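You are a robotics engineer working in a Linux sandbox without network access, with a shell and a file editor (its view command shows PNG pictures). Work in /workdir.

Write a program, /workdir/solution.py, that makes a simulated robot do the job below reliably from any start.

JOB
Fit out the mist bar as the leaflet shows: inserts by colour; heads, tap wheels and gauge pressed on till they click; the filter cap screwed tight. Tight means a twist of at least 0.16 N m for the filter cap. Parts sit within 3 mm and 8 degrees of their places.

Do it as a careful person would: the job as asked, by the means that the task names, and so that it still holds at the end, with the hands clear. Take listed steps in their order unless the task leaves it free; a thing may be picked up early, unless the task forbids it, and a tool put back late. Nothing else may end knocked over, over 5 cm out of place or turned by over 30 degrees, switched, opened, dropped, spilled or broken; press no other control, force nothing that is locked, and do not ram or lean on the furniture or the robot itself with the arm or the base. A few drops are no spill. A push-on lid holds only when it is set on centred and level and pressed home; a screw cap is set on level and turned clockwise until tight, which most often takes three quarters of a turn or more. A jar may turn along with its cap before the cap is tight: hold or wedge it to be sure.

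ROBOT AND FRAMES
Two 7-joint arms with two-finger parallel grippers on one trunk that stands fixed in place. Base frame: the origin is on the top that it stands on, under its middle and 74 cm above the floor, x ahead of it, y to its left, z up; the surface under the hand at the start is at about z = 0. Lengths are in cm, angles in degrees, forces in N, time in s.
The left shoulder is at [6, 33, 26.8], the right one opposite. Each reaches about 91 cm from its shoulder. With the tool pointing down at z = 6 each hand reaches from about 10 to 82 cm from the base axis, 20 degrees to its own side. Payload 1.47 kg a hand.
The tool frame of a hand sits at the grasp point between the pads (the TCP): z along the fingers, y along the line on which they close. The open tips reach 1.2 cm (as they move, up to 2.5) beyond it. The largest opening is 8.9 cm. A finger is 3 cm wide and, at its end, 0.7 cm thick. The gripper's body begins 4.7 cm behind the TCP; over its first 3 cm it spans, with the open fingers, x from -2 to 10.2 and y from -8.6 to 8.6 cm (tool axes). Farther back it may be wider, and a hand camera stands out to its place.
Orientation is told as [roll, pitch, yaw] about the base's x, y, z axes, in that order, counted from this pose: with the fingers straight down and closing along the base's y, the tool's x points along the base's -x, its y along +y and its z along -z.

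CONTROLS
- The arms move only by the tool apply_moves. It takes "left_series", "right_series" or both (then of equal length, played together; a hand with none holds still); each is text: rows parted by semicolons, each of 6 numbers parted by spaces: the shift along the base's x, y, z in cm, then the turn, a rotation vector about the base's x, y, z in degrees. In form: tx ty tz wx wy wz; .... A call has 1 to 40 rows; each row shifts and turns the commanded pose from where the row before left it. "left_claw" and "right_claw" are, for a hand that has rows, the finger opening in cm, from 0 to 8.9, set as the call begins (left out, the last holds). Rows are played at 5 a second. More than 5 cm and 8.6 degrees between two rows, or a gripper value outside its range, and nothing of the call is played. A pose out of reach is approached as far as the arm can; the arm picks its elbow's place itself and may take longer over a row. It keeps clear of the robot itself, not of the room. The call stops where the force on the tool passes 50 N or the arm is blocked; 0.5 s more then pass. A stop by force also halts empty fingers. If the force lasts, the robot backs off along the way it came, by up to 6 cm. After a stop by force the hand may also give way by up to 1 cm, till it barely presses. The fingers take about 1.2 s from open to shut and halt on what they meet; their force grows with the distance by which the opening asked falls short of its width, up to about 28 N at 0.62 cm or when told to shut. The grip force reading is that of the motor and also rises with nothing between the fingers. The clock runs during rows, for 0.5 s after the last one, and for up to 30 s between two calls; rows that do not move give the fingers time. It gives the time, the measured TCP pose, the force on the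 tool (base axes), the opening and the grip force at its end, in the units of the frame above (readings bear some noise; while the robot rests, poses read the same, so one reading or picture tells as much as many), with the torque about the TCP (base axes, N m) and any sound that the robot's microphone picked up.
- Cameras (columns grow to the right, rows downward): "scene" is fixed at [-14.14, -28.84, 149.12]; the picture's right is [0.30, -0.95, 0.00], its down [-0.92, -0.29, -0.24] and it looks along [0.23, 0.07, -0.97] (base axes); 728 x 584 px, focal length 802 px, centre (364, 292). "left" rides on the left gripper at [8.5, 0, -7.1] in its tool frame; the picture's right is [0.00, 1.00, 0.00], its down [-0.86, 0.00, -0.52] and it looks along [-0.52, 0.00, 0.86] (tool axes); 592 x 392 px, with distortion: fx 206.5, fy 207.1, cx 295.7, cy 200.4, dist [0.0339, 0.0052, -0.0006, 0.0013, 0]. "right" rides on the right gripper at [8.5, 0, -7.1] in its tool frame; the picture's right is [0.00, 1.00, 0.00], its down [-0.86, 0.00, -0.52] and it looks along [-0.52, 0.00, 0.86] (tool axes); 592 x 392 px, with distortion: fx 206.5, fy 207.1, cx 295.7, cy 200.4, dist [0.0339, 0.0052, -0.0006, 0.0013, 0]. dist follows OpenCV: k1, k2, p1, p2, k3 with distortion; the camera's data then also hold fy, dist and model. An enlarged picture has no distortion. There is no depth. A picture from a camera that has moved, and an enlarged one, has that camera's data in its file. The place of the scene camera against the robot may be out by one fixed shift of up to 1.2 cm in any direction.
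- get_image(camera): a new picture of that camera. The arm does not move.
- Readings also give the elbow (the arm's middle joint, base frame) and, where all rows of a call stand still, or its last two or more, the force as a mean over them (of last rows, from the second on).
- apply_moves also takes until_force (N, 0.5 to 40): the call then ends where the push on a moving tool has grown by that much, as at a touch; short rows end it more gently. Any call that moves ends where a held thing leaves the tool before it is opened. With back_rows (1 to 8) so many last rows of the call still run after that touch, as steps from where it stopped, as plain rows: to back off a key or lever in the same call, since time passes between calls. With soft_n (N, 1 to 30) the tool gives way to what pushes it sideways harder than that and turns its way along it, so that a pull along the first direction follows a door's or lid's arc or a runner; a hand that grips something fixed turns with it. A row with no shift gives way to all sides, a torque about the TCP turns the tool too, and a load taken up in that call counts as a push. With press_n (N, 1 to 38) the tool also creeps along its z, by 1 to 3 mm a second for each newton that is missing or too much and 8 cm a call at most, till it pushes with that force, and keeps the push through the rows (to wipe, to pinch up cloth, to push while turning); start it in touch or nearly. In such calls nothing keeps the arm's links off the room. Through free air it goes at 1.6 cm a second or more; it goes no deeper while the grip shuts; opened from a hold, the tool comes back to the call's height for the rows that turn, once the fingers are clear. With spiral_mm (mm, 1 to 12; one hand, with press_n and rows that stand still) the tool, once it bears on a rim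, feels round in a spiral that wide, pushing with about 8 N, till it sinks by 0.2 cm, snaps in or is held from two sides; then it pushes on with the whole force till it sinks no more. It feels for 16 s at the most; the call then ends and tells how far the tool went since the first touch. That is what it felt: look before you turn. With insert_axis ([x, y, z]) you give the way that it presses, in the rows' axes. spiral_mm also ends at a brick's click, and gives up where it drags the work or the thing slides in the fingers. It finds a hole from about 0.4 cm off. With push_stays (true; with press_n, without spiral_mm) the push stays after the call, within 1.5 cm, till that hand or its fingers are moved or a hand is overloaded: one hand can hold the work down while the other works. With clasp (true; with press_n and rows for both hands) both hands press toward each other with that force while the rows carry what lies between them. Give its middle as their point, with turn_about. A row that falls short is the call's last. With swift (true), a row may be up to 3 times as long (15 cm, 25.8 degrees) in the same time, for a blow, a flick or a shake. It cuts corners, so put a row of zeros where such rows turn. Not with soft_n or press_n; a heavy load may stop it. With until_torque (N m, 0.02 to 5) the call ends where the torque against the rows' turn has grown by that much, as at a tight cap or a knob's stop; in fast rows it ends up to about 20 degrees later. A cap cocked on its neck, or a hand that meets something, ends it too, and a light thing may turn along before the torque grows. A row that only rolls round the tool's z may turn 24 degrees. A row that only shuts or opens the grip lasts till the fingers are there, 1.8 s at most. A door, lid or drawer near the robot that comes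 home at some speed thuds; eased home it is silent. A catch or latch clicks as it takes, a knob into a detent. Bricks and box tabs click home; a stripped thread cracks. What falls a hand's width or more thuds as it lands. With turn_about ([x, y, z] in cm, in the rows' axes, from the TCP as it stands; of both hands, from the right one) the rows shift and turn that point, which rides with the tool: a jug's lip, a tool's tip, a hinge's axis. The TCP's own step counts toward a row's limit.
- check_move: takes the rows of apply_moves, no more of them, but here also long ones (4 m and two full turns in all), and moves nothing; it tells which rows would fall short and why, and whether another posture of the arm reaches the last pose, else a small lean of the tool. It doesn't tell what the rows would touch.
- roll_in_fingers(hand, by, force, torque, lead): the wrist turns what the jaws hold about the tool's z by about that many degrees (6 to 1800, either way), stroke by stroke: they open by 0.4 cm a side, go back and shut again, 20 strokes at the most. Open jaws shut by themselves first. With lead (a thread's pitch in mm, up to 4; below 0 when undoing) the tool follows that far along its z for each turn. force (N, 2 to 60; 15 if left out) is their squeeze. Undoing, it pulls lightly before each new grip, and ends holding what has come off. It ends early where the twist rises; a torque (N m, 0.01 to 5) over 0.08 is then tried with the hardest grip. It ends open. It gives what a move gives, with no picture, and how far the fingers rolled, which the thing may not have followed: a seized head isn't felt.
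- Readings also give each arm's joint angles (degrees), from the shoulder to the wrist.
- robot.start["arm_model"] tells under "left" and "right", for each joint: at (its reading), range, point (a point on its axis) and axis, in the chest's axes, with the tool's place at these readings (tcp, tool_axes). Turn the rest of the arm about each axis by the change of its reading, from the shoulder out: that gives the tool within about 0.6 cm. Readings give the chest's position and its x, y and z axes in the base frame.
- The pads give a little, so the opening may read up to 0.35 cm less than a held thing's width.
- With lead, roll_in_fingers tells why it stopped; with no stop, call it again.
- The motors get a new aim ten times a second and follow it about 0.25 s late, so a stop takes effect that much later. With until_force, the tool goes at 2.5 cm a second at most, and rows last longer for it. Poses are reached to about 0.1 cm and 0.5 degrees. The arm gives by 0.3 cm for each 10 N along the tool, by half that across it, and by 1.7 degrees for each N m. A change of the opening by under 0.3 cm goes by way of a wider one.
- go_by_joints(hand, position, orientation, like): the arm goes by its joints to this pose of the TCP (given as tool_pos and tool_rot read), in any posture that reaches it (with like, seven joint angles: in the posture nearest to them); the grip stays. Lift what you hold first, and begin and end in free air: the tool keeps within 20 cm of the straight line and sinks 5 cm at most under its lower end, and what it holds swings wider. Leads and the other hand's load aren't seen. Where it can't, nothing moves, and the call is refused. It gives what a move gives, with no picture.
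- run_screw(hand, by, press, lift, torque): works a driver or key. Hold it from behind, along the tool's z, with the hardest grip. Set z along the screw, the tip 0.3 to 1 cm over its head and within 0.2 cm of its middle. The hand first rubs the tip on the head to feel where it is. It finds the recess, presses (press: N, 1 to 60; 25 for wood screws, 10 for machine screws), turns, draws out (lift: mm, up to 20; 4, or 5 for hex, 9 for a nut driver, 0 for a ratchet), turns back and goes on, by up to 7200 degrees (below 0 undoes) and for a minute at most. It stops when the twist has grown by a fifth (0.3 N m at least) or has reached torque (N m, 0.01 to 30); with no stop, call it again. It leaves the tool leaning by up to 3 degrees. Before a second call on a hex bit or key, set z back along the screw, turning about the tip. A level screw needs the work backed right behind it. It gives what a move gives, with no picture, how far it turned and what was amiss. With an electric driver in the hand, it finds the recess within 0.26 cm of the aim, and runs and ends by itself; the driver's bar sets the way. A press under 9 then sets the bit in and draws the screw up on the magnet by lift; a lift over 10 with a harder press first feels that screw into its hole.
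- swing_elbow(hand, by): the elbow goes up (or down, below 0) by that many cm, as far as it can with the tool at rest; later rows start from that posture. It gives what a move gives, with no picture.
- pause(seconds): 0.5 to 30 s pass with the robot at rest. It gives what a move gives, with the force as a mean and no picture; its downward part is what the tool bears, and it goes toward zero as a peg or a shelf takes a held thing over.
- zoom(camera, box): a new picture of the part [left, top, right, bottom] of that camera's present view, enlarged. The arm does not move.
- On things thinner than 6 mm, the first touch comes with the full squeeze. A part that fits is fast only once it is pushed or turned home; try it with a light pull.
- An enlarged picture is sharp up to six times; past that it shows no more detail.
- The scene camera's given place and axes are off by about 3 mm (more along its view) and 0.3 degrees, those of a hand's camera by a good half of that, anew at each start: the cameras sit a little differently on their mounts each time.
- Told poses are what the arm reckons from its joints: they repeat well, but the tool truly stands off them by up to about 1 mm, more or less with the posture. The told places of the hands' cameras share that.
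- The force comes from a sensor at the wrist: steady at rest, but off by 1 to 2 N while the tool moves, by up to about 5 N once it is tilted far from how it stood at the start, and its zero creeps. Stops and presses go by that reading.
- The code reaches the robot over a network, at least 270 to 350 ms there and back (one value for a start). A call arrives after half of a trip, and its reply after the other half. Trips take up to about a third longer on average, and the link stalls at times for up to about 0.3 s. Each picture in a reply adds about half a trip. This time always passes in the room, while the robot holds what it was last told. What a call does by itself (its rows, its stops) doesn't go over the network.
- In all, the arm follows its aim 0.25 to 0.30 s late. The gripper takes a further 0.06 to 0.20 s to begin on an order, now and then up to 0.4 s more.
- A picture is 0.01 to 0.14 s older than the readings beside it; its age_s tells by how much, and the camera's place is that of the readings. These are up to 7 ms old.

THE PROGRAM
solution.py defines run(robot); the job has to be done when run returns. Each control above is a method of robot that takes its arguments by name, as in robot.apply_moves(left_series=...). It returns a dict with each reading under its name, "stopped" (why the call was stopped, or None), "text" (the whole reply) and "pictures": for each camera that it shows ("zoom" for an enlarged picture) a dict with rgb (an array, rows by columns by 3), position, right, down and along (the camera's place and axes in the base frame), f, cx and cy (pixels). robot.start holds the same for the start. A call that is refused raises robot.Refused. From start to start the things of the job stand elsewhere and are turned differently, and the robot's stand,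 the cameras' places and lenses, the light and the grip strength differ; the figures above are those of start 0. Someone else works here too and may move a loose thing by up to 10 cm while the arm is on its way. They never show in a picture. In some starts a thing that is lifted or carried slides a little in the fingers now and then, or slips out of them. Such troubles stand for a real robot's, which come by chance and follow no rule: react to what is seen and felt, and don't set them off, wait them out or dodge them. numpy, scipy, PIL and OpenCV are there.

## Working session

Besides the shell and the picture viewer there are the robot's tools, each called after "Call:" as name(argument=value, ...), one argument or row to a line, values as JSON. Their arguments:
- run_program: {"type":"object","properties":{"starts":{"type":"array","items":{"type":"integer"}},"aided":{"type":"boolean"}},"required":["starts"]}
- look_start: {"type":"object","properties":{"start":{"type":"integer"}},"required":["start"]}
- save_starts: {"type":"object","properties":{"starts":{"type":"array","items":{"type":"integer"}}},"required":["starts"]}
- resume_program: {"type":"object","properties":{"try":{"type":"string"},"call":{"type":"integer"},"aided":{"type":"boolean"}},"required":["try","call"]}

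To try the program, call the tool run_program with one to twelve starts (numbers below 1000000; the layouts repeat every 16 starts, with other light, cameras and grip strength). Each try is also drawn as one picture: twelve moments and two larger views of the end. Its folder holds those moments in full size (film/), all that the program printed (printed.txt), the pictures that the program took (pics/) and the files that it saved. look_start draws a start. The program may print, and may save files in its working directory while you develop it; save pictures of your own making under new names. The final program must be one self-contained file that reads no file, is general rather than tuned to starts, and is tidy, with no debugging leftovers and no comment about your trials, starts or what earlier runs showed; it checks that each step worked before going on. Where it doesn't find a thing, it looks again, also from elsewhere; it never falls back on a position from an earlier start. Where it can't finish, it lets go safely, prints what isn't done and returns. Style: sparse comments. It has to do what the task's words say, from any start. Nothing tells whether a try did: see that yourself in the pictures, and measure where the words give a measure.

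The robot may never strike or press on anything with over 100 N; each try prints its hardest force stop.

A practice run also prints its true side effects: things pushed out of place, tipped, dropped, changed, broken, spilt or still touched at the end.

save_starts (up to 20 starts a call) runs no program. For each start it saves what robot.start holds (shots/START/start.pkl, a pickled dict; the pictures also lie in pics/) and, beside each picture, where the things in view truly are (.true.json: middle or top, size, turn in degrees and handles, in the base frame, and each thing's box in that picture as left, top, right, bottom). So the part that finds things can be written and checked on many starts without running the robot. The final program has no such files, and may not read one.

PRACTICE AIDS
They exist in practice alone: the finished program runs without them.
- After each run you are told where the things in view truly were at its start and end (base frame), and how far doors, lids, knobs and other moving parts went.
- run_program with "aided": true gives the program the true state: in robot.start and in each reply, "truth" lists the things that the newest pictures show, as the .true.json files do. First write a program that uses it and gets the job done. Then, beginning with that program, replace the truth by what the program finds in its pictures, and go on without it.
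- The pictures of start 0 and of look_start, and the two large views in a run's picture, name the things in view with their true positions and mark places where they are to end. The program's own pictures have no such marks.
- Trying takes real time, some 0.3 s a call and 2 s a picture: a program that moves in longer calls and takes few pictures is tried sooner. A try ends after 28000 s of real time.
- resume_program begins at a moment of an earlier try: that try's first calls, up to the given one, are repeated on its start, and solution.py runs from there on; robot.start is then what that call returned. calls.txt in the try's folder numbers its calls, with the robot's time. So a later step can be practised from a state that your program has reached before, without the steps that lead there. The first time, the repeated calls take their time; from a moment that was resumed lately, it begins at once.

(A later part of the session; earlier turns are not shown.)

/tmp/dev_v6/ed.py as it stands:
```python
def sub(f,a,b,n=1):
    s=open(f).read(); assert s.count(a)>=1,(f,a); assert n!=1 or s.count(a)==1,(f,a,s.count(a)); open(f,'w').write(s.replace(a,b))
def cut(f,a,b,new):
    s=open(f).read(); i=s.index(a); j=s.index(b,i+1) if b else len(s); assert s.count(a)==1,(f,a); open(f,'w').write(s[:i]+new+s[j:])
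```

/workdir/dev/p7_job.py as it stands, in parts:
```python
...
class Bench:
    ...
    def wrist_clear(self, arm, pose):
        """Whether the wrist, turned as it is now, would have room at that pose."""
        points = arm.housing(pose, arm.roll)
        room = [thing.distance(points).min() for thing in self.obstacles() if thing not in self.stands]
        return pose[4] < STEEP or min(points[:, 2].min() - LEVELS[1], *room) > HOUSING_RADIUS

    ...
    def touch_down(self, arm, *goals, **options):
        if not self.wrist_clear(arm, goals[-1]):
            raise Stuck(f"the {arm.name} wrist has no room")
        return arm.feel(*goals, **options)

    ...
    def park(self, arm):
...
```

```bash
cd /workdir; sed -n 160,245p /tmp/mock14.txt | cut -c1-220; grep -n -E '^pick|!!' runs/024_start94/log.txt | cut -c1-200
```

```text
  #166 pic
examine  R <blue [25.53 -14.71 1.50] l0.0 h0 s0.90> 298.12 False -> [<blue [25.53 -14.71 1.50] l0.0 h0 s0.90> []]
  #168 208.0 R [25.53 -14.71 7.00 298.12 0.00] F[0.0, 0.0, 0.0] g2.80 j[0, 0, 0, 0, 0] {'right_claw': 2.8} 
  #169 pic
  #170 211.0 R [25.53 -14.71 4.47 298.12 0.00] F[0.0, 0.0, 0.0] g2.80 j[0, 0, 0, 0, 0] {'until_force': 4} 
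  #171 212.5 R [25.53 -14.71 4.47 298.12 0.00] F[0.0, 0.0, 0.0] g1.10 j[0, 0, 0, 0, 0] {'right_claw': 0.0} 
pick  <blue [25.53 -14.71 1.50] l0.0 h0 s0.90> <blue y-4.4> [] -> <right [25.53 -14.71 4.47 298.12 0.00] gap2.8 fin0 e0 room0.84 held[0.00 0.00 2.97]>
  #173 215.2 R [44.33 -14.14 10.97 274.30 0.00] F[0.0, 0.0, 0.0] g1.10 j[0, 0, 0, 0, 0]  
  #174 pic
in_fingers <blue [44.33 -14.14 8.00] l0.0 h-168 s0.00> -> <blue [44.33 -14.14 8.00] l0.0 h4 s0.90>
measure_held <blue [-0.00 -0.00 2.97] l180.0 h82 s0.90> tilt 0.0
  #175 217.4 R [44.33 -14.14 9.57 274.30 0.00] F[0.0, 0.0, 0.0] g1.10 j[0, 0, 0, 0, 0] {'until_force': 6} 
  #176 219.5 R [44.33 -14.14 8.12 274.30 0.00] F[0.0, 0.0, 0.0] g1.10 j[0, 0, 0, 0, 0] {'until_force': 3.5} 
  #177 221.0 R [44.33 -14.14 7.47 274.30 0.00] F[0.0, 0.0, 0.0] g1.10 j[0, 0, 0, 0, 0] {'until_force': 3.5} 
  #178 222.9 R [44.33 -14.14 7.47 274.30 0.00] F[0.0, 0.0, 0.0] g2.00 j[0, 0, 0, 0, 0] {'right_claw': 2.0} 
  #179 224.2 R [44.33 -14.14 10.64 274.30 0.00] F[0.0, 0.0, 0.0] g2.00 j[0, 0, 0, 0, 0]  
  #180 225.7 R [44.33 -14.14 10.64 274.30 0.00] F[0.0, 0.0, 0.0] g0.00 j[0, 0, 0, 0, 0] {'right_claw': 0.0} 
  #181 228.6 R [44.33 -14.14 8.44 274.30 0.00] F[0.0, 0.0, 0.0] g0.00 j[0, 0, 0, 0, 0] {'until_force': 3} 
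press  R <blue y-4.4> 3 -> -0.00
fit  R <blue y-4.4> -> True
  #183 231.1 R [15.31 -24.64 21.42 221.86 -25.00] F[0.0, 0.0, 0.0] g0.00 j[0, 0, 0, 0, 0]  
  #184 pic
examine  R <yellow [12.45 -27.22 1.50] l0.0 h0 s0.90> 221.86 False -> [<yellow [12.45 -27.22 1.50] l0.0 h0 s0.90> []]
  #185 check R [[13.94 -25.88 11.00 221.86 -30.00] [13.94 -25.88 7.00 221.86 -30.00] [13.94 -25.88 3.57 221.86 -30.00]] short: row ... body
  #186 check R [[19.78 -20.63 21.42 221.86 -25.00] [18.41 -21.88 11.00 221.86 -30.00] [13.94 -25.88 7.00 221.86 -30.00] [13.94 -25.88 3.57 221.86 -30.00]] short: row ... body
  #187 check R [[35.76 -6.28 21.42 221.86 0.00] [35.79 -6.31 11.00 221.86 0.00] [13.94 -25.88 11.00 221.86 -30.00] [13.94 -25.88 7.00 221.86 -30.00] [13.94 -25.88 3.57 221.86 -30.00]] short: row ... body
  #188 check R [[19.78 -20.63 21.42 221.86 -25.00] [35.76 -6.28 21.42 221.86 0.00] [35.79 -6.31 11.00 221.86 0.00] [18.41 -21.88 11.00 221.86 -30.00] [13.94 -25.88 7.00 221.86 -30.00] [13.94 -25.88 3.57 221.86 -30.00]] s
  #189 check R [[14.06 -25.78 11.00 221.86 -30.00] [14.06 -25.78 7.00 221.86 -30.00] [14.06 -25.78 3.83 221.86 -30.00]] short: row ... body
  #190 check R [[19.78 -20.63 21.42 221.86 -25.00] [18.52 -21.78 11.00 221.86 -30.00] [14.06 -25.78 7.00 221.86 -30.00] [14.06 -25.78 3.83 221.86 -30.00]] short: row ... body
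  #191 check R [[35.76 -6.28 21.42 221.86 0.00] [35.79 -6.31 11.00 221.86 0.00] [14.06 -25.78 11.00 221.86 -30.00] [14.06 -25.78 7.00 221.86 -30.00] [14.06 -25.78 3.83 221.86 -30.00]] short: row ... body
  #192 check R [[19.78 -20.63 21.42 221.86 -25.00] [35.76 -6.28 21.42 221.86 0.00] [35.79 -6.31 11.00 221.86 0.00] [18.52 -21.78 11.00 221.86 -30.00] [14.06 -25.78 7.00 221.86 -30.00] [14.06 -25.78 3.83 221.86 -30.00]] s
  #193 check R [[13.57 -25.51 11.00 236.86 -25.00] [13.57 -25.51 7.00 236.86 -25.00] [13.57 -25.51 3.75 236.86 -25.00]] short: row ... body
  #194 check R [[19.78 -20.63 21.42 221.86 -25.00] [17.83 -21.29 11.00 236.86 -25.00] [13.57 -25.51 7.00 236.86 -25.00] [13.57 -25.51 3.75 236.86 -25.00]] short: row ... body
  #195 check R [[35.76 -6.28 21.42 221.86 0.00] [34.43 -4.86 11.00 236.86 0.00] [13.57 -25.51 11.00 236.86 -25.00] [13.57 -25.51 7.00 236.86 -25.00] [13.57 -25.51 3.75 236.86 -25.00]] short: row ... body
  #196 check R [[19.78 -20.63 21.42 221.86 -25.00] [35.76 -6.28 21.42 221.86 0.00] [34.43 -4.86 11.00 236.86 0.00] [17.83 -21.29 11.00 236.86 -25.00] [13.57 -25.51 7.00 236.86 -25.00] [13.57 -25.51 3.75 236.86 -25.00]] s
  #197 check R [[14.27 -26.30 11.00 206.86 -25.00] [14.27 -26.30 7.00 206.86 -25.00] [14.27 -26.30 3.75 206.86 -25.00]] short: row ... body
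  #198 check R [[19.78 -20.63 21.42 221.86 -25.00] [18.93 -22.52 11.00 206.86 -25.00] [14.27 -26.30 7.00 206.86 -25.00] [14.27 -26.30 3.75 206.86 -25.00]] short: row ... body
  #199 check R [[35.76 -6.28 21.42 221.86 0.00] [37.08 -7.82 11.00 206.86 0.00] [14.27 -26.30 11.00 206.86 -25.00] [14.27 -26.30 7.00 206.86 -25.00] [14.27 -26.30 3.75 206.86 -25.00]] short: row ... body
  #200 check R [[19.78 -20.63 21.42 221.86 -25.00] [35.76 -6.28 21.42 221.86 0.00] [37.08 -7.82 11.00 206.86 0.00] [18.93 -22.52 11.00 206.86 -25.00] [14.27 -26.30 7.00 206.86 -25.00] [14.27 -26.30 3.75 206.86 -25.00]] s
  #201 check R [[13.49 -25.62 11.00 236.86 -25.00] [13.49 -25.62 7.00 236.86 -25.00] [13.49 -25.62 3.70 236.86 -25.00]] short: row ... body
  #202 check R [[19.78 -20.63 21.42 221.86 -25.00] [17.77 -21.41 11.00 236.86 -25.00] [13.49 -25.62 7.00 236.86 -25.00] [13.49 -25.62 3.70 236.86 -25.00]] short: row ... body
  #203 check R [[35.76 -6.28 21.42 221.86 0.00] [34.50 -4.94 11.00 236.86 0.00] [13.49 -25.62 11.00 236.86 -25.00] [13.49 -25.62 7.00 236.86 -25.00] [13.49 -25.62 3.70 236.86 -25.00]] short: row ... body
  #204 check R [[19.78 -20.63 21.42 221.86 -25.00] [35.76 -6.28 21.42 221.86 0.00] [34.50 -4.94 11.00 236.86 0.00] [17.77 -21.41 11.00 236.86 -25.00] [13.49 -25.62 7.00 236.86 -25.00] [13.49 -25.62 3.70 236.86 -25.00]] s
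  #205 check R [[14.15 -26.36 11.00 206.86 -25.00] [14.15 -26.36 7.00 206.86 -25.00] [14.15 -26.36 3.70 206.86 -25.00]] short: row ... body
  #206 check R [[19.78 -20.63 21.42 221.86 -25.00] [18.80 -22.57 11.00 206.86 -25.00] [14.15 -26.36 7.00 206.86 -25.00] [14.15 -26.36 3.70 206.86 -25.00]] short: row ... body
  #207 check R [[35.76 -6.28 21.42 221.86 0.00] [37.01 -7.73 11.00 206.86 0.00] [14.15 -26.36 11.00 206.86 -25.00] [14.15 -26.36 7.00 206.86 -25.00] [14.15 -26.36 3.70 206.86 -25.00]] short: row ... body
  #208 check R [[19.78 -20.63 21.42 221.86 -25.00] [35.76 -6.28 21.42 221.86 0.00] [37.01 -7.73 11.00 206.86 0.00] [18.80 -22.57 11.00 206.86 -25.00] [14.15 -26.36 7.00 206.86 -25.00] [14.15 -26.36 3.70 206.86 -25.00]] s
!! there is no way to grip the yellow insert
  #210 232.9 R [15.31 -24.64 21.42 221.86 -25.00] F[0.0, 0.0, 0.0] g0.00 j[0, 0, 0, 0, 0]  
  #211 pic
  #213 235.3 R [11.47 -23.60 18.63 285.00 -30.00] F[0.0, 0.0, 0.0] g0.00 j[0, 0, 0, 0, 0]  
  #214 pic
  #216 238.1 R [16.20 -27.21 18.63 180.00 -30.00] F[0.0, 0.0, 0.0] g0.00 j[0, 0, 0, 0, 0]  
  #217 pic
examine  R <yellow [12.45 -27.22 1.50] l0.0 h0 s0.90> 221.86 True -> [<yellow [12.45 -27.22 1.50] l0.0 h0 s0.90> [  ]]
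  #218 check R [[13.94 -25.88 11.00 221.86 -30.00] [13.94 -25.88 7.00 221.86 -30.00] [13.94 -25.88 3.57 221.86 -30.00]] short: row ... body
  #219 check R [[21.42 -24.25 18.63 180.00 -30.00] [18.41 -21.88 11.00 221.86 -30.00] [13.94 -25.88 7.00 221.86 -30.00] [13.94 -25.88 3.57 221.86 -30.00]] short: row ... body
  #220 check R [[40.79 -13.25 18.63 180.00 0.00] [35.79 -6.31 11.00 221.86 0.00] [13.94 -25.88 11.00 221.86 -30.00] [13.94 -25.88 7.00 221.86 -30.00] [13.94 -25.88 3.57 221.86 -30.00]] short: row ... body
  #221 check R [[21.42 -24.25 18.63 180.00 -30.00] [40.79 -13.25 18.63 180.00 0.00] [35.79 -6.31 11.00 221.86 0.00] [18.41 -21.88 11.00 221.86 -30.00] [13.94 -25.88 7.00 221.86 -30.00] [13.94 -25.88 3.57 221.86 -30.00]] 
  #222 check R [[14.06 -25.78 11.00 221.86 -30.00] [14.06 -25.78 7.00 221.86 -30.00] [14.06 -25.78 3.83 221.86 -30.00]] short: row ... body
  #223 check R [[21.42 -24.25 18.63 180.00 -30.00] [18.52 -21.78 11.00 221.86 -30.00] [14.06 -25.78 7.00 221.86 -30.00] [14.06 -25.78 3.83 221.86 -30.00]] short: row ... body
  #224 check R [[40.79 -13.25 18.63 180.00 0.00] [35.79 -6.31 11.00 221.86 0.00] [14.06 -25.78 11.00 221.86 -30.00] [14.06 -25.78 7.00 221.86 -30.00] [14.06 -25.78 3.83 221.86 -30.00]] short: row ... body
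  #225 check R [[21.42 -24.25 18.63 180.00 -30.00] [40.79 -13.25 18.63 180.00 0.00] [35.79 -6.31 11.00 221.86 0.00] [18.52 -21.78 11.00 221.86 -30.00] [14.06 -25.78 7.00 221.86 -30.00] [14.06 -25.78 3.83 221.86 -30.00]] 
  #226 check R [[13.57 -25.51 11.00 236.86 -25.00] [13.57 -25.51 7.00 236.86 -25.00] [13.57 -25.51 3.75 236.86 -25.00]] short: row ... body
  #227 check R [[21.42 -24.25 18.63 180.00 -30.00] [17.83 -21.29 11.00 236.86 -25.00] [13.57 -25.51 7.00 236.86 -25.00] [13.57 -25.51 3.75 236.86 -25.00]] short: row ... body
  #228 check R [[40.79 -13.25 18.63 180.00 0.00] [34.43 -4.86 11.00 236.86 0.00] [13.57 -25.51 11.00 236.86 -25.00] [13.57 -25.51 7.00 236.86 -25.00] [13.57 -25.51 3.75 236.86 -25.00]] short: row ... body
  #229 check R [[21.42 -24.25 18.63 180.00 -30.00] [40.79 -13.25 18.63 180.00 0.00] [34.43 -4.86 11.00 236.86 0.00] [17.83 -21.29 11.00 236.86 -25.00] [13.57 -25.51 7.00 236.86 -25.00] [13.57 -25.51 3.75 236.86 -25.00]] 
  #230 check R [[14.27 -26.30 11.00 206.86 -25.00] [14.27 -26.30 7.00 206.86 -25.00] [14.27 -26.30 3.75 206.86 -25.00]] short: row ... body
  #231 check R [[21.42 -24.25 18.63 180.00 -30.00] [18.93 -22.52 11.00 206.86 -25.00] [14.27 -26.30 7.00 206.86 -25.00] [14.27 -26.30 3.75 206.86 -25.00]] short: row ... body
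  #232 check R [[40.79 -13.25 18.63 180.00 0.00] [37.08 -7.82 11.00 206.86 0.00] [14.27 -26.30 11.00 206.86 -25.00] [14.27 -26.30 7.00 206.86 -25.00] [14.27 -26.30 3.75 206.86 -25.00]] short: row ... body
  #233 check R [[21.42 -24.25 18.63 180.00 -30.00] [40.79 -13.25 18.63 180.00 0.00] [37.08 -7.82 11.00 206.86 0.00] [18.93 -22.52 11.00 206.86 -25.00] [14.27 -26.30 7.00 206.86 -25.00] [14.27 -26.30 3.75 206.86 -25.00]] 
  #234 check R [[13.49 -25.62 11.00 236.86 -25.00] [13.49 -25.62 7.00 236.86 -25.00] [13.49 -25.62 3.70 236.86 -25.00]] short: row ... body
  #235 check R [[21.42 -24.25 18.63 180.00 -30.00] [17.77 -21.41 11.00 236.86 -25.00] [13.49 -25.62 7.00 236.86 -25.00] [13.49 -25.62 3.70 236.86 -25.00]] short: row ... body
  #236 check R [[40.79 -13.25 18.63 180.00 0.00] [34.50 -4.94 11.00 236.86 0.00] [13.49 -25.62 11.00 236.86 -25.00] [13.49 -25.62 7.00 236.86 -25.00] [13.49 -25.62 3.70 236.86 -25.00]] short: row ... body
  #237 check R [[21.42 -24.25 18.63 180.00 -30.00] [40.79 -13.25 18.63 180.00 0.00] [34.50 -4.94 11.00 236.86 0.00] [17.77 -21.41 11.00 236.86 -25.00] [13.49 -25.62 7.00 236.86 -25.00] [13.49 -25.62 3.70 236.86 -25.00]] 
  #238 check R [[14.15 -26.36 11.00 206.86 -25.00] [14.15 -26.36 7.00 206.86 -25.00] [14.15 -26.36 3.70 206.86 -25.00]] short: row ... body
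  #239 check R [[21.42 -24.25 18.63 180.00 -30.00] [18.80 -22.57 11.00 206.86 -25.00] [14.15 -26.36 7.00 206.86 -25.00] [14.15 -26.36 3.70 206.86 -25.00]] short: row ... body
  #240 check R [[40.79 -13.25 18.63 180.00 0.00] [37.01 -7.73 11.00 206.86 0.00] [14.15 -26.36 11.00 206.86 -25.00] [14.15 -26.36 7.00 206.86 -25.00] [14.15 -26.36 3.70 206.86 -25.00]] short: row ... body
  #241 check R [[21.42 -24.25 18.63 180.00 -30.00] [40.79 -13.25 18.63 180.00 0.00] [37.01 -7.73 11.00 206.86 0.00] [18.80 -22.57 11.00 206.86 -25.00] [14.15 -26.36 7.00 206.86 -25.00] [14.15 -26.36 3.70 206.86 -25.00]] 
!! there is no way to grip the yellow insert
  #243 240.3 R [15.31 -24.64 21.42 221.86 -25.00] F[0.0, 0.0, 0.0] g0.00 j[0, 0, 0, 0, 0]  
  #244 pic
  #246 242.7 R [11.47 -23.60 18.63 285.00 -30.00] F[0.0, 0.0, 0.0] g0.00 j[0, 0, 0, 0, 0]  
  #247 pic
  #249 245.5 R [16.20 -27.21 18.63 180.00 -30.00] F[0.0, 0.0, 0.0] g0.00 j[0, 0, 0, 0, 0]  
  #250 pic
51:pick  <wheel [31.94 -2.32 0.86] l0.0 h129 s0.98> <wheel y-8.8> [] -> <right [31.93 -2.31 3.01 304.80 0.00] gap4.0 fin0 e0 room0.75 held[0.00 0.00 2.15]>
74:pick  <wheel [36.70 22.98 1.60] l5.7 h-78 s0.95> <wheel y-4.4> [] -> <left [36.71 22.91 3.91 101.84 0.00] gap4.0 fin0 e0 room4.01 held[0.00 0.00 2.15]>
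96:pick  <wheel [26.85 22.79 1.76] l0.0 h-90 s0.91> <wheel y0.0> [] -> <left [26.84 22.79 3.91 123.94 0.00] gap4.0 fin0 e0 room6.61 held[0.00 0.00 2.15]>
118:pick  <wheel [57.79 21.64 0.80] l5.2 h-6 s0.95> <wheel y4.4> [] -> <left [57.86 21.62 3.01 167.64 0.00] gap4.0 fin0 e0 room2.92 held[0.00 0.00 2.15]>
141:pick  <wheel [16.46 30.66 0.86] l0.0 h-62 s0.94> <wheel y8.8> [] -> <left [16.48 30.64 3.14 167.39 -30.00] gap4.0 fin-30 e0 room0.48 held[1.10 0.00 2.00]>
160:pick  <wheel [30.97 31.02 1.76] l0.0 h-59 s0.91> <wheel y8.8> [] -> <left [30.97 31.01 3.91 130.47 0.00] gap4.0 fin0 e0 room7.53 held[0.00 0.00 2.15]>
181:pick  <red [32.93 -36.72 1.83] l5.1 h73 s1.00> <red y-8.8> [] -> <right [32.99 -36.54 5.37 247.56 0.00] gap2.8 fin0 e0 room0.81 held[0.00 0.00 2.97]>
206:pick  <blue [25.50 -14.62 1.50] l0.0 h-143 s0.92> <blue y-4.4> [] -> <right [25.49 -14.62 4.47 298.32 0.00] gap2.8 fin0 e0 room0.76 held[0.00 0.00 2.97]>
231:pick  <yellow [12.35 -27.08 1.50] l0.0 h-28 s0.99> <yellow y0.0> [] -> <right [13.76 -25.80 3.70 222.88 -25.00] gap2.8 fin-25 e1 room0.30 held[-0.80 0.00 2.80]>
247:pick  <yellow [17.55 -11.02 1.50] l0.0 h-164 s0.95> <yellow y0.0> [] -> <right [17.54 -11.00 4.47 302.31 0.00] gap2.8 fin0 e0 room3.84 held[0.00 0.00 2.97]>
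271:pick  <blue [18.60 -35.53 1.50] l0.0 h72 s1.00> <blue y4.4> [] -> <right [18.81 -35.51 3.83 183.72 -25.00] gap2.8 fin-25 e0 room0.54 held[0.80 0.00 2.20]>
287:pick  <blue [35.30 -41.04 1.85] l5.7 h33 s1.00> <blue y4.4> [] -> <right [35.46 -40.92 5.37 209.98 0.00] gap2.8 fin0 e0 room3.50 held[0.00 0.00 2.97]>
311:pick  <red [28.94 -37.50 1.50] l0.0 h-134 s0.94> <red y8.8> [] -> <right [29.00 -37.43 5.37 229.12 0.00] gap2.8 fin0 e0 room4.54 held[0.00 0.00 2.97]>
335:pick  <head [30.60 -27.42 3.60] l0.0 h-94 s0.91> <head y-8.8> [] -> <right [30.60 -27.42 5.00 267.80 0.00] gap4.4 fin0 e0 room3.19 held[0.00 0.00 1.40]>
355:pick  <head [16.15 -40.49 2.70] l0.0 h19 s0.98> <head y-4.4> [] -> <right [17.22 -40.03 3.81 203.59 -25.00] gap4.4 fin-25 e0 room0.90 held[-0.60 0.00 1.50]>
371:pick  <head [35.62 -40.98 3.60] l0.0 h92 s0.97> <head y-4.4> [] -> <right [35.64 -40.97 5.00 239.97 0.00] gap4.4 fin0 e0 room5.18 held[0.00 0.00 1.40]>
391:pick  <head [12.53 -48.49 2.70] l0.0 h-8 s0.94> <head y0.0> [] -> <right [13.92 -48.67 3.77 172.84 -15.00] gap4.4 fin-15 e0 room3.10 held[-1.10 0.00 1.40]>
407:pick  <head [20.55 -53.03 2.70] l0.0 h-151 s0.95> <head y0.0> [] -> <right [20.55 -53.03 4.10 186.04 0.00] gap4.4 fin0 e0 room2.65 held[0.00 0.00 1.40]>
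433:pick  <head [54.26 -36.33 1.40] l90.0 h3 s0.90> <head y4.4> [  ] -> <right [52.62 -36.43 3.57 183.15 20.00] gap3.3 fin20 e0 room-0.15 held[0.80 0.00 2.60]>
443:!! the head is not where it should be
461:pick  <head [44.34 -33.68 2.30] l90.0 h-2 s0.96> <head y4.4> [  ] -> <right [44.67 -33.74 4.30 171.19 -30.00] gap4.8 fin60 e0 room1.14 held[0.70 0.00 1.90]>
463:!! the right arm stopped on its way
464:!! the head is not where it should be
483:pick  <head [44.70 -34.61 2.30] l90.0 h173 s0.95> <head y4.4> [  ] -> <right [44.36 -34.53 4.30 345.56 -30.00] gap4.8 fin60 e0 room4.45 held[0.70 0.00 1.90]>
500:pick  <head [44.54 -33.59 3.60] l0.0 h-138 s0.95> <head y4.4> [] -> <right [44.53 -33.59 5.00 239.14 0.00] gap4.4 fin0 e0 room4.56 held[0.00 0.00 1.40]>
525:pick  <head [53.02 -40.76 1.40] l90.0 h-1 s0.89> <head y8.8> [  ] -> <right [53.35 -40.77 3.40 179.08 -30.00] gap4.4 fin60 e0 room1.53 held[0.70 0.00 1.90]>
543:pick  <head [45.91 -40.98 3.60] l0.0 h-134 s0.98> <head y8.8> [] -> <right [45.92 -40.98 5.00 228.72 0.00] gap4.4 fin0 e0 room2.83 held[0.00 0.00 1.40]>
565:pick  <gauge [18.65 7.90 1.35] l0.0 h-112 s0.90> <gauge y13.8> [] -> <left [18.64 7.89 3.54 71.74 0.00] gap5.2 fin0 e0 room10.17 held[0.00 0.00 2.19]>
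586:pick  <screen [26.97 -10.23 2.10] l0.0 h-145 s1.00> <screen y19.2> [] -> <right [26.97 -10.22 5.56 272.37 0.00] gap4.0 fin0 e0 room4.65 held[0.00 0.00 3.46]>
613:pick  <cap [46.61 33.20 2.50] l0.0 h-53 s0.86> <cap y19.2> [] -> <left [46.60 33.19 4.80 135.28 0.00] gap6.5 fin0 e0 room11.71 held[0.00 0.00 2.30]>
```

```bash
cd /workdir; sed -n 186,292p dev/p7_job.py; grep -n -B3 -A25 'body' dev/mock.py | head -120
```

```text
                self.bar, share = fit_bar(self.bar, views[arm], 1.0, reach, fix=arm.fix)
                if share > 0.75:
                    break
        for view in self.overview:
            view.fixtures = self.fixtures
        self.loose = find_parts(self.overview)

    def update(self, view):
        """Brings the list of loose parts in line with a new picture; returns the parts that it shows."""
        found = find_parts([view])
        self.loose = [part for part in self.loose
                      if view.masked[view.pixels(view.project(part.centre))] or not -1 < match(part, [view], 0.45).score < 0.1]
        for part in found:
            if part.score > 0.45 and not any(flat(part.centre, known.centre) < 1.5 for known in self.loose):
                self.loose.append(part)
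        return found

    def glance(self, point, again=False):
        """Takes note of the parts around a point; a second look is from another side and includes the cloth."""
        arm = self.nearest_arm(point)
        for view in self.wide_looks(arm, [(point * [1, 1, 0], (210 if again else 90) * arm.side, 7, 32)]):
            view.fixtures = [thing for thing in view.fixtures if not again or thing.give == 1]
            self.update(view)

    def search(self, kind, last):
        """Looks over the table, beginning where the part was last, until one shows."""
        grid = [np.array([x, y, 0.0]) for x in (14, 34, 54) for y in self.bar.origin[1] + np.arange(-54, 60, 16)]
        grid.sort(key=lambda point: flat(point, last))
        for again, point in itertools.product((False, True), [last] + grid):
            self.glance(point, again)
            if any(part.kind == kind for part in self.loose):
                return
        raise Missing(f"no {named(kind)} is to be found")

    def examine(self, arm, part, yaw, thorough):
        """Measures a loose part from close by, and from two sides unless it plainly stands."""
        views = [self.look(arm, part.centre, yaw)]
        found = [p for p in self.update(views[0]) if p.kind == part.kind and flat(p.centre, part.centre) < 1.5]
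        self.loose = [p for p in self.loose if p is not part and p not in found]
        solid = locate((found + [part])[0], views)
        if not found and (solid.score < 0.7 or flat(solid.centre, part.centre) > 0.7):
            raise Lost(part.kind, part.centre)
        self.loose.append(solid)
        if thorough or solid.lean > 8 or solid.score < 0.6:
            views += [self.look(arm, solid.centre, bearing(solid.axis) + side, -30, 24, 3) for side in (0, 180)]
            solid = locate(solid, views)
        if solid.shape.bore:
            low, high = (hollowness(solid, views, height) for height in (0, solid.shape.height))
            if (0.2 if high is None else high) > (0.2 if low is None else low):
                solid = locate(solid.flipped(), views)
        self.loose[-1] = solid
        return solid, views


class Job(Bench):
    def __init__(self, robot):
        super().__init__(robot)
        self.failed, self.unreached, self.last_seen = [], [], {}

    def fitting_yaw(self, arm):
        return self.bar.yaw + 90 * arm.side

    def serves(self, arm, slot):
        return (self.unreached.count((arm, slot)) < 2
                and arm.within_reach(np.r_[self.bar.at(slot.x, slot.y, 13), self.fitting_yaw(arm), 0]))

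    def direct(self, grasp, slot):
        return grasp.final_tilt == 0 and not grasp.lying and self.serves(grasp.arm, slot)

    def failures(self, part):
        return sum(flat(grasp.pose, part.centre) < 3 for grasp in self.failed)

    def ranked_grasps(self, part, slot):
        def merit(grasp):
            arm = grasp.arm
            fitting = np.r_[self.bar.at(slot.x, slot.y), self.fitting_yaw(arm), 0]
            tried = sum(ramp(grasp.unlike(other), 30, 0) for other in self.failed if flat(grasp.pose, other.pose) < 3)
            return (grasp.merit + 1.5 * self.direct(grasp, slot) - 1.5 * tried
                    - 0.002 * abs(arm.twist(grasp.pose) - arm.twist(fitting)))

        return sorted(grasps(part, self.arms, self.obstacles(part)), key=merit, reverse=True)

    def in_the_way(self, part):
        """The loose parts that stand where a hand would best be to take this one."""
        best = sorted(grasps(part, self.arms, self.fixtures), key=lambda grasp: -grasp.merit)[:6]
        return [other for grasp in best for other in self.loose
                if other is not part and grasp.arm.clearance(grasp.pose, grasp.gap, [other]) < min(grasp.room, 0.2)]

    def choose(self, slot):
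        """The part to take next with its grasps: one for the slot, or else one that hinders it."""
        target = self.bar.at(slot.x, slot.y)
        if all(part.kind != slot.kind for part in self.loose):
            self.search(slot.kind, self.last_seen.get(slot.kind, target))
        parts = sorted((p for p in self.loose if p.kind == slot.kind), key=lambda p: (
            0.02 * flat(p.centre, target) + 2 * (p.lean > 8) + 4 * (p.score < 0.45) + 0.7 * self.failures(p)))
        hindering = [other for other in self.in_the_way(parts[0]) if self.failures(other) < 4]
        for part in hindering + parts if self.failures(parts[0]) >= 4 else parts + hindering:
            options = self.ranked_grasps(part, slot)
            if options:
                return part, options
        return parts[0], []

    def hover(self, part, slot):
        """Brings a hand over the part, ready for the best grasp that it can reach; returns that grasp."""
        refused = []
        for grasp in self.ranked_grasps(part, slot):
            if len(refused) < 8 and all(grasp.unlike(other) >= 25 for other in refused):
```

```bash
cd /workdir; sed -n 218,234p runs/024_start94/log.txt | cut -c1-260; sed -n 655,700p /tmp/mock14.txt | cut -c1-200
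```

```text
  #186 331.5 R [44.24 -14.12 10.62 274.50 0.10] F[-0.5, -0.1, -0.4] g0.00 j[22, 3, 4, 136, 0] {'right_claw': 0.0} 
  #187 334.7 R [44.29 -14.06 8.44 274.50 0.10] F[-0.5, -0.1, 0.4] g0.00 j[22, 6, 4, 137, 0] {'until_force': 3} ['stopped in row 12 (right hand): the force on the tool changed by as much as was asked; the commanded pose now ']
press  R <blue y-4.4> 3 -> 0.00
fit  R <blue y-4.4> -> True
  #189 338.9 R [15.11 -24.69 21.55 222.37 -25.00] F[-0.8, -1.2, -0.2] g0.00 j[25, -52, 14, 157, 6]  
  #190 pic
locate <yellow [12.44 -27.00 1.69] l0.3 h12 s0.99> 1 -> <yellow [12.35 -27.08 1.50] l0.0 h-28 s0.99>
examine  R <yellow [12.41 -27.16 1.53] l0.3 h9 s0.95> 222.32 False -> [<yellow [12.35 -27.08 1.50] l0.0 h-28 s0.99> []]
  #192 343.5 R [13.80 -25.83 7.03 222.96 -25.40] F[-1.0, -1.1, 0.0] g2.79 j[28, -40, 19, 177, 12] {'right_claw': 2.8000024490703193} 
  #193 pic
locate <yellow [12.35 -27.08 1.50] l0.0 h-28 s0.99> 2 -> <yellow [12.36 -27.10 1.50] l0.0 h120 s0.99>
  #194 347.6 R [13.73 -25.75 3.69 222.93 -25.00] F[-0.9, -1.1, 0.1] g2.79 j[27, -31, 21, 179, 13] {'until_force': 4} 
  #195 349.7 R [13.73 -25.75 3.69 222.94 -24.70] F[-1.0, -1.1, -0.1] g1.20 j[28, -31, 21, 179, 14] {'right_claw': 0.0} 
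pick  <yellow [12.35 -27.08 1.50] l0.0 h-28 s0.99> <yellow y0.0> [] -> <right [13.76 -25.80 3.70 222.88 -25.00] gap2.8 fin-25 e1 room0.30 held[-0.80 0.00 2.80]>
  #197 353.3 R [18.39 -9.26 5.82 242.19 -25.10] F[-1.1, -1.2, 0.3] g1.20 j[30, 0, 32, 147, 0]  
  #198 pic
in_fingers <yellow [17.47 -10.96 3.64] l0.5 h-15 s0.00> -> <yellow [17.45 -10.89 3.62] l0.5 h-15 s1.00>
  #652 pic
  #653 559.4 R [43.26 -36.52 3.38 174.60 -25.00] F[0.0, 0.0, 0.0] g4.40 j[0, 0, 0, 0, 0] {'until_force': 4} 
  #654 560.9 R [43.26 -36.52 3.38 174.60 -25.00] F[0.0, 0.0, 0.0] g2.70 j[0, 0, 0, 0, 0] {'right_claw': 0.0} 
pick  <head [43.00 -36.50 1.40] l90.0 h-5 s0.90> <head y4.4> [  ] -> <right [43.26 -36.52 3.38 174.60 -25.00] gap4.4 fin65 e0 room1.42 held[0.60 0.00 1.90]>
  #656 564.8 R [38.04 -33.68 13.50 301.85 65.00] F[0.0, 0.0, 0.0] g2.70 j[0, 0, 0, 0, 0]  
  #658 567.1 R [30.00 -54.00 32.00 225.00 0.00] F[0.0, 0.0, 0.0] g2.70 j[0, 0, 0, 0, 0]  
  #660 570.4 R [37.34 -36.78 11.00 78.69 65.00] F[0.0, 0.0, 0.0] g2.70 j[0, 0, 0, 0, 0]  
  #661 571.7 R [35.36 -36.54 9.02 78.69 65.00] F[0.0, 0.0, 0.0] g2.70 j[0, 0, 0, 0, 0]  
  #662 573.0 R [33.37 -36.30 7.04 78.69 65.00] F[0.0, 0.0, 0.0] g2.70 j[0, 0, 0, 0, 0]  
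  #663 574.3 R [31.39 -36.06 5.06 78.69 65.00] F[0.0, 0.0, 0.0] g2.70 j[0, 0, 0, 0, 0]  
  #664 pic
in_fingers <head [31.00 -38.00 4.80] l0.0 h135 s0.00> -> <head [31.00 -38.00 4.80] l0.0 h170 s0.90>
measure_held <head [0.60 0.00 1.90] l115.0 h0 s0.90> tilt -25.0
!! the right wrist has no room
  #666 576.5 R [31.39 -36.06 11.00 78.69 65.00] F[0.0, 0.0, 0.0] g2.70 j[0, 0, 0, 0, 0]  
  #667 577.8 R [31.39 -36.06 8.03 78.69 65.00] F[0.0, 0.0, 0.0] g2.70 j[0, 0, 0, 0, 0]  
  #668 579.1 R [31.39 -36.06 5.06 78.69 65.00] F[0.0, 0.0, 0.0] g2.70 j[0, 0, 0, 0, 0]  
  #669 pic
in_fingers <head [31.00 -38.00 4.80] l0.0 h170 s0.90> -> <head [31.00 -38.00 4.80] l0.0 h170 s0.90>
measure_held <head [0.60 0.00 1.90] l115.0 h0 s0.90> tilt -25.0
!! the right wrist has no room
  #671 581.3 R [31.39 -36.06 11.00 78.69 65.00] F[0.0, 0.0, 0.0] g2.70 j[0, 0, 0, 0, 0]  
  #672 582.6 R [31.39 -36.06 8.03 78.69 65.00] F[0.0, 0.0, 0.0] g2.70 j[0, 0, 0, 0, 0]  
  #673 583.9 R [31.39 -36.06 5.06 78.69 65.00] F[0.0, 0.0, 0.0] g2.70 j[0, 0, 0, 0, 0]  
  #674 pic
in_fingers <head [31.00 -38.00 4.80] l0.0 h170 s0.90> -> <head [31.00 -38.00 4.80] l0.0 h170 s0.90>
measure_held <head [0.60 0.00 1.90] l115.0 h0 s0.90> tilt -25.0
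!! the right wrist has no room
  #676 587.9 R [30.00 -54.00 32.00 225.00 -0.00] F[0.0, 0.0, 0.0] g2.70 j[0, 0, 0, 0, 0]  
  #678 590.2 R [20.61 -54.27 5.48 244.00 -25.00] F[0.0, 0.0, 0.0] g2.70 j[0, 0, 0, 0, 0]  
  #679 pic
in_fingers <head [20.50 -54.50 3.50] l90.0 h64 s0.90> -> <head [20.50 -54.50 3.50] l90.0 h64 s0.90>
measure_held <head [0.60 0.00 1.90] l115.0 h0 s0.90> tilt -25.0
  #680 594.0 R [20.61 -54.27 3.38 244.00 -25.00] F[0.0, 0.0, 0.0] g2.70 j[0, 0, 0, 0, 0] {'until_force': 2.5} 
  #681 595.9 R [20.61 -54.27 3.38 244.00 -25.00] F[0.0, 0.0, 0.0] g4.10 j[0, 0, 0, 0, 0] {'right_claw': 4.1} 
  #683 598.8 R [47.42 -40.52 16.13 179.00 -0.00] F[0.0, 0.0, 0.0] g4.10 j[0, 0, 0, 0, 0]  
  #684 pic
  #686 602.4 R [49.35 -41.55 18.53 14.00 -30.00] F[0.0, 0.0, 0.0] g4.10 j[0, 0, 0, 0, 0]  
  #687 pic
  #689 606.0 R [56.74 -40.68 18.53 179.00 -30.00] F[0.0, 0.0, 0.0] g4.10 j[0, 0, 0, 0, 0]  
  #690 pic
examine  R <head [52.99 -40.63 1.40] l90.0 h-1 s0.90> 179.00 False -> [<head [52.99 -40.63 1.40] l90.0 h-1 s0.90> [  ]]
  #692 608.4 R [53.33 -40.64 6.80 179.00 -30.00] F[0.0, 0.0, 0.0] g4.40 j[0, 0, 0, 0, 0] {'right_claw': 4.4} 
  #693 pic
  #694 611.8 R [53.33 -40.64 3.40 179.00 -30.00] F[0.0, 0.0, 0.0] g4.40 j[0, 0, 0, 0, 0] {'until_force': 4} 
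  #695 613.3 R [53.33 -40.64 3.40 179.00 -30.00] F[0.0, 0.0, 0.0] g2.70 j[0, 0, 0, 0, 0] {'right_claw': 0.0} 
```

```bash
cd /workdir/dev && python - <<'E'
from ed import sub
sub('p7_job.py', '''        if not self.wrist_clear(arm, goals[-1]):
            raise Stuck''', '''        if not self.wrist_clear(arm, goals[-1]):
            self.park(arm)
            raise Stuck''')
E
cd /workdir; sh dev/build.sh; python -c "import ast;ast.parse(open('solution.py').read())"; cp -r dev /tmp/dev_v7; cat dev/build.sh
```

```text
cd /workdir/dev; cat p[1-8]_*.py > ../solution.py; [ "$1" = final ] || cat dbg.py >> ../solution.py; cd /tmp; python3 -c "exec(open('/workdir/solution.py').read())"
```

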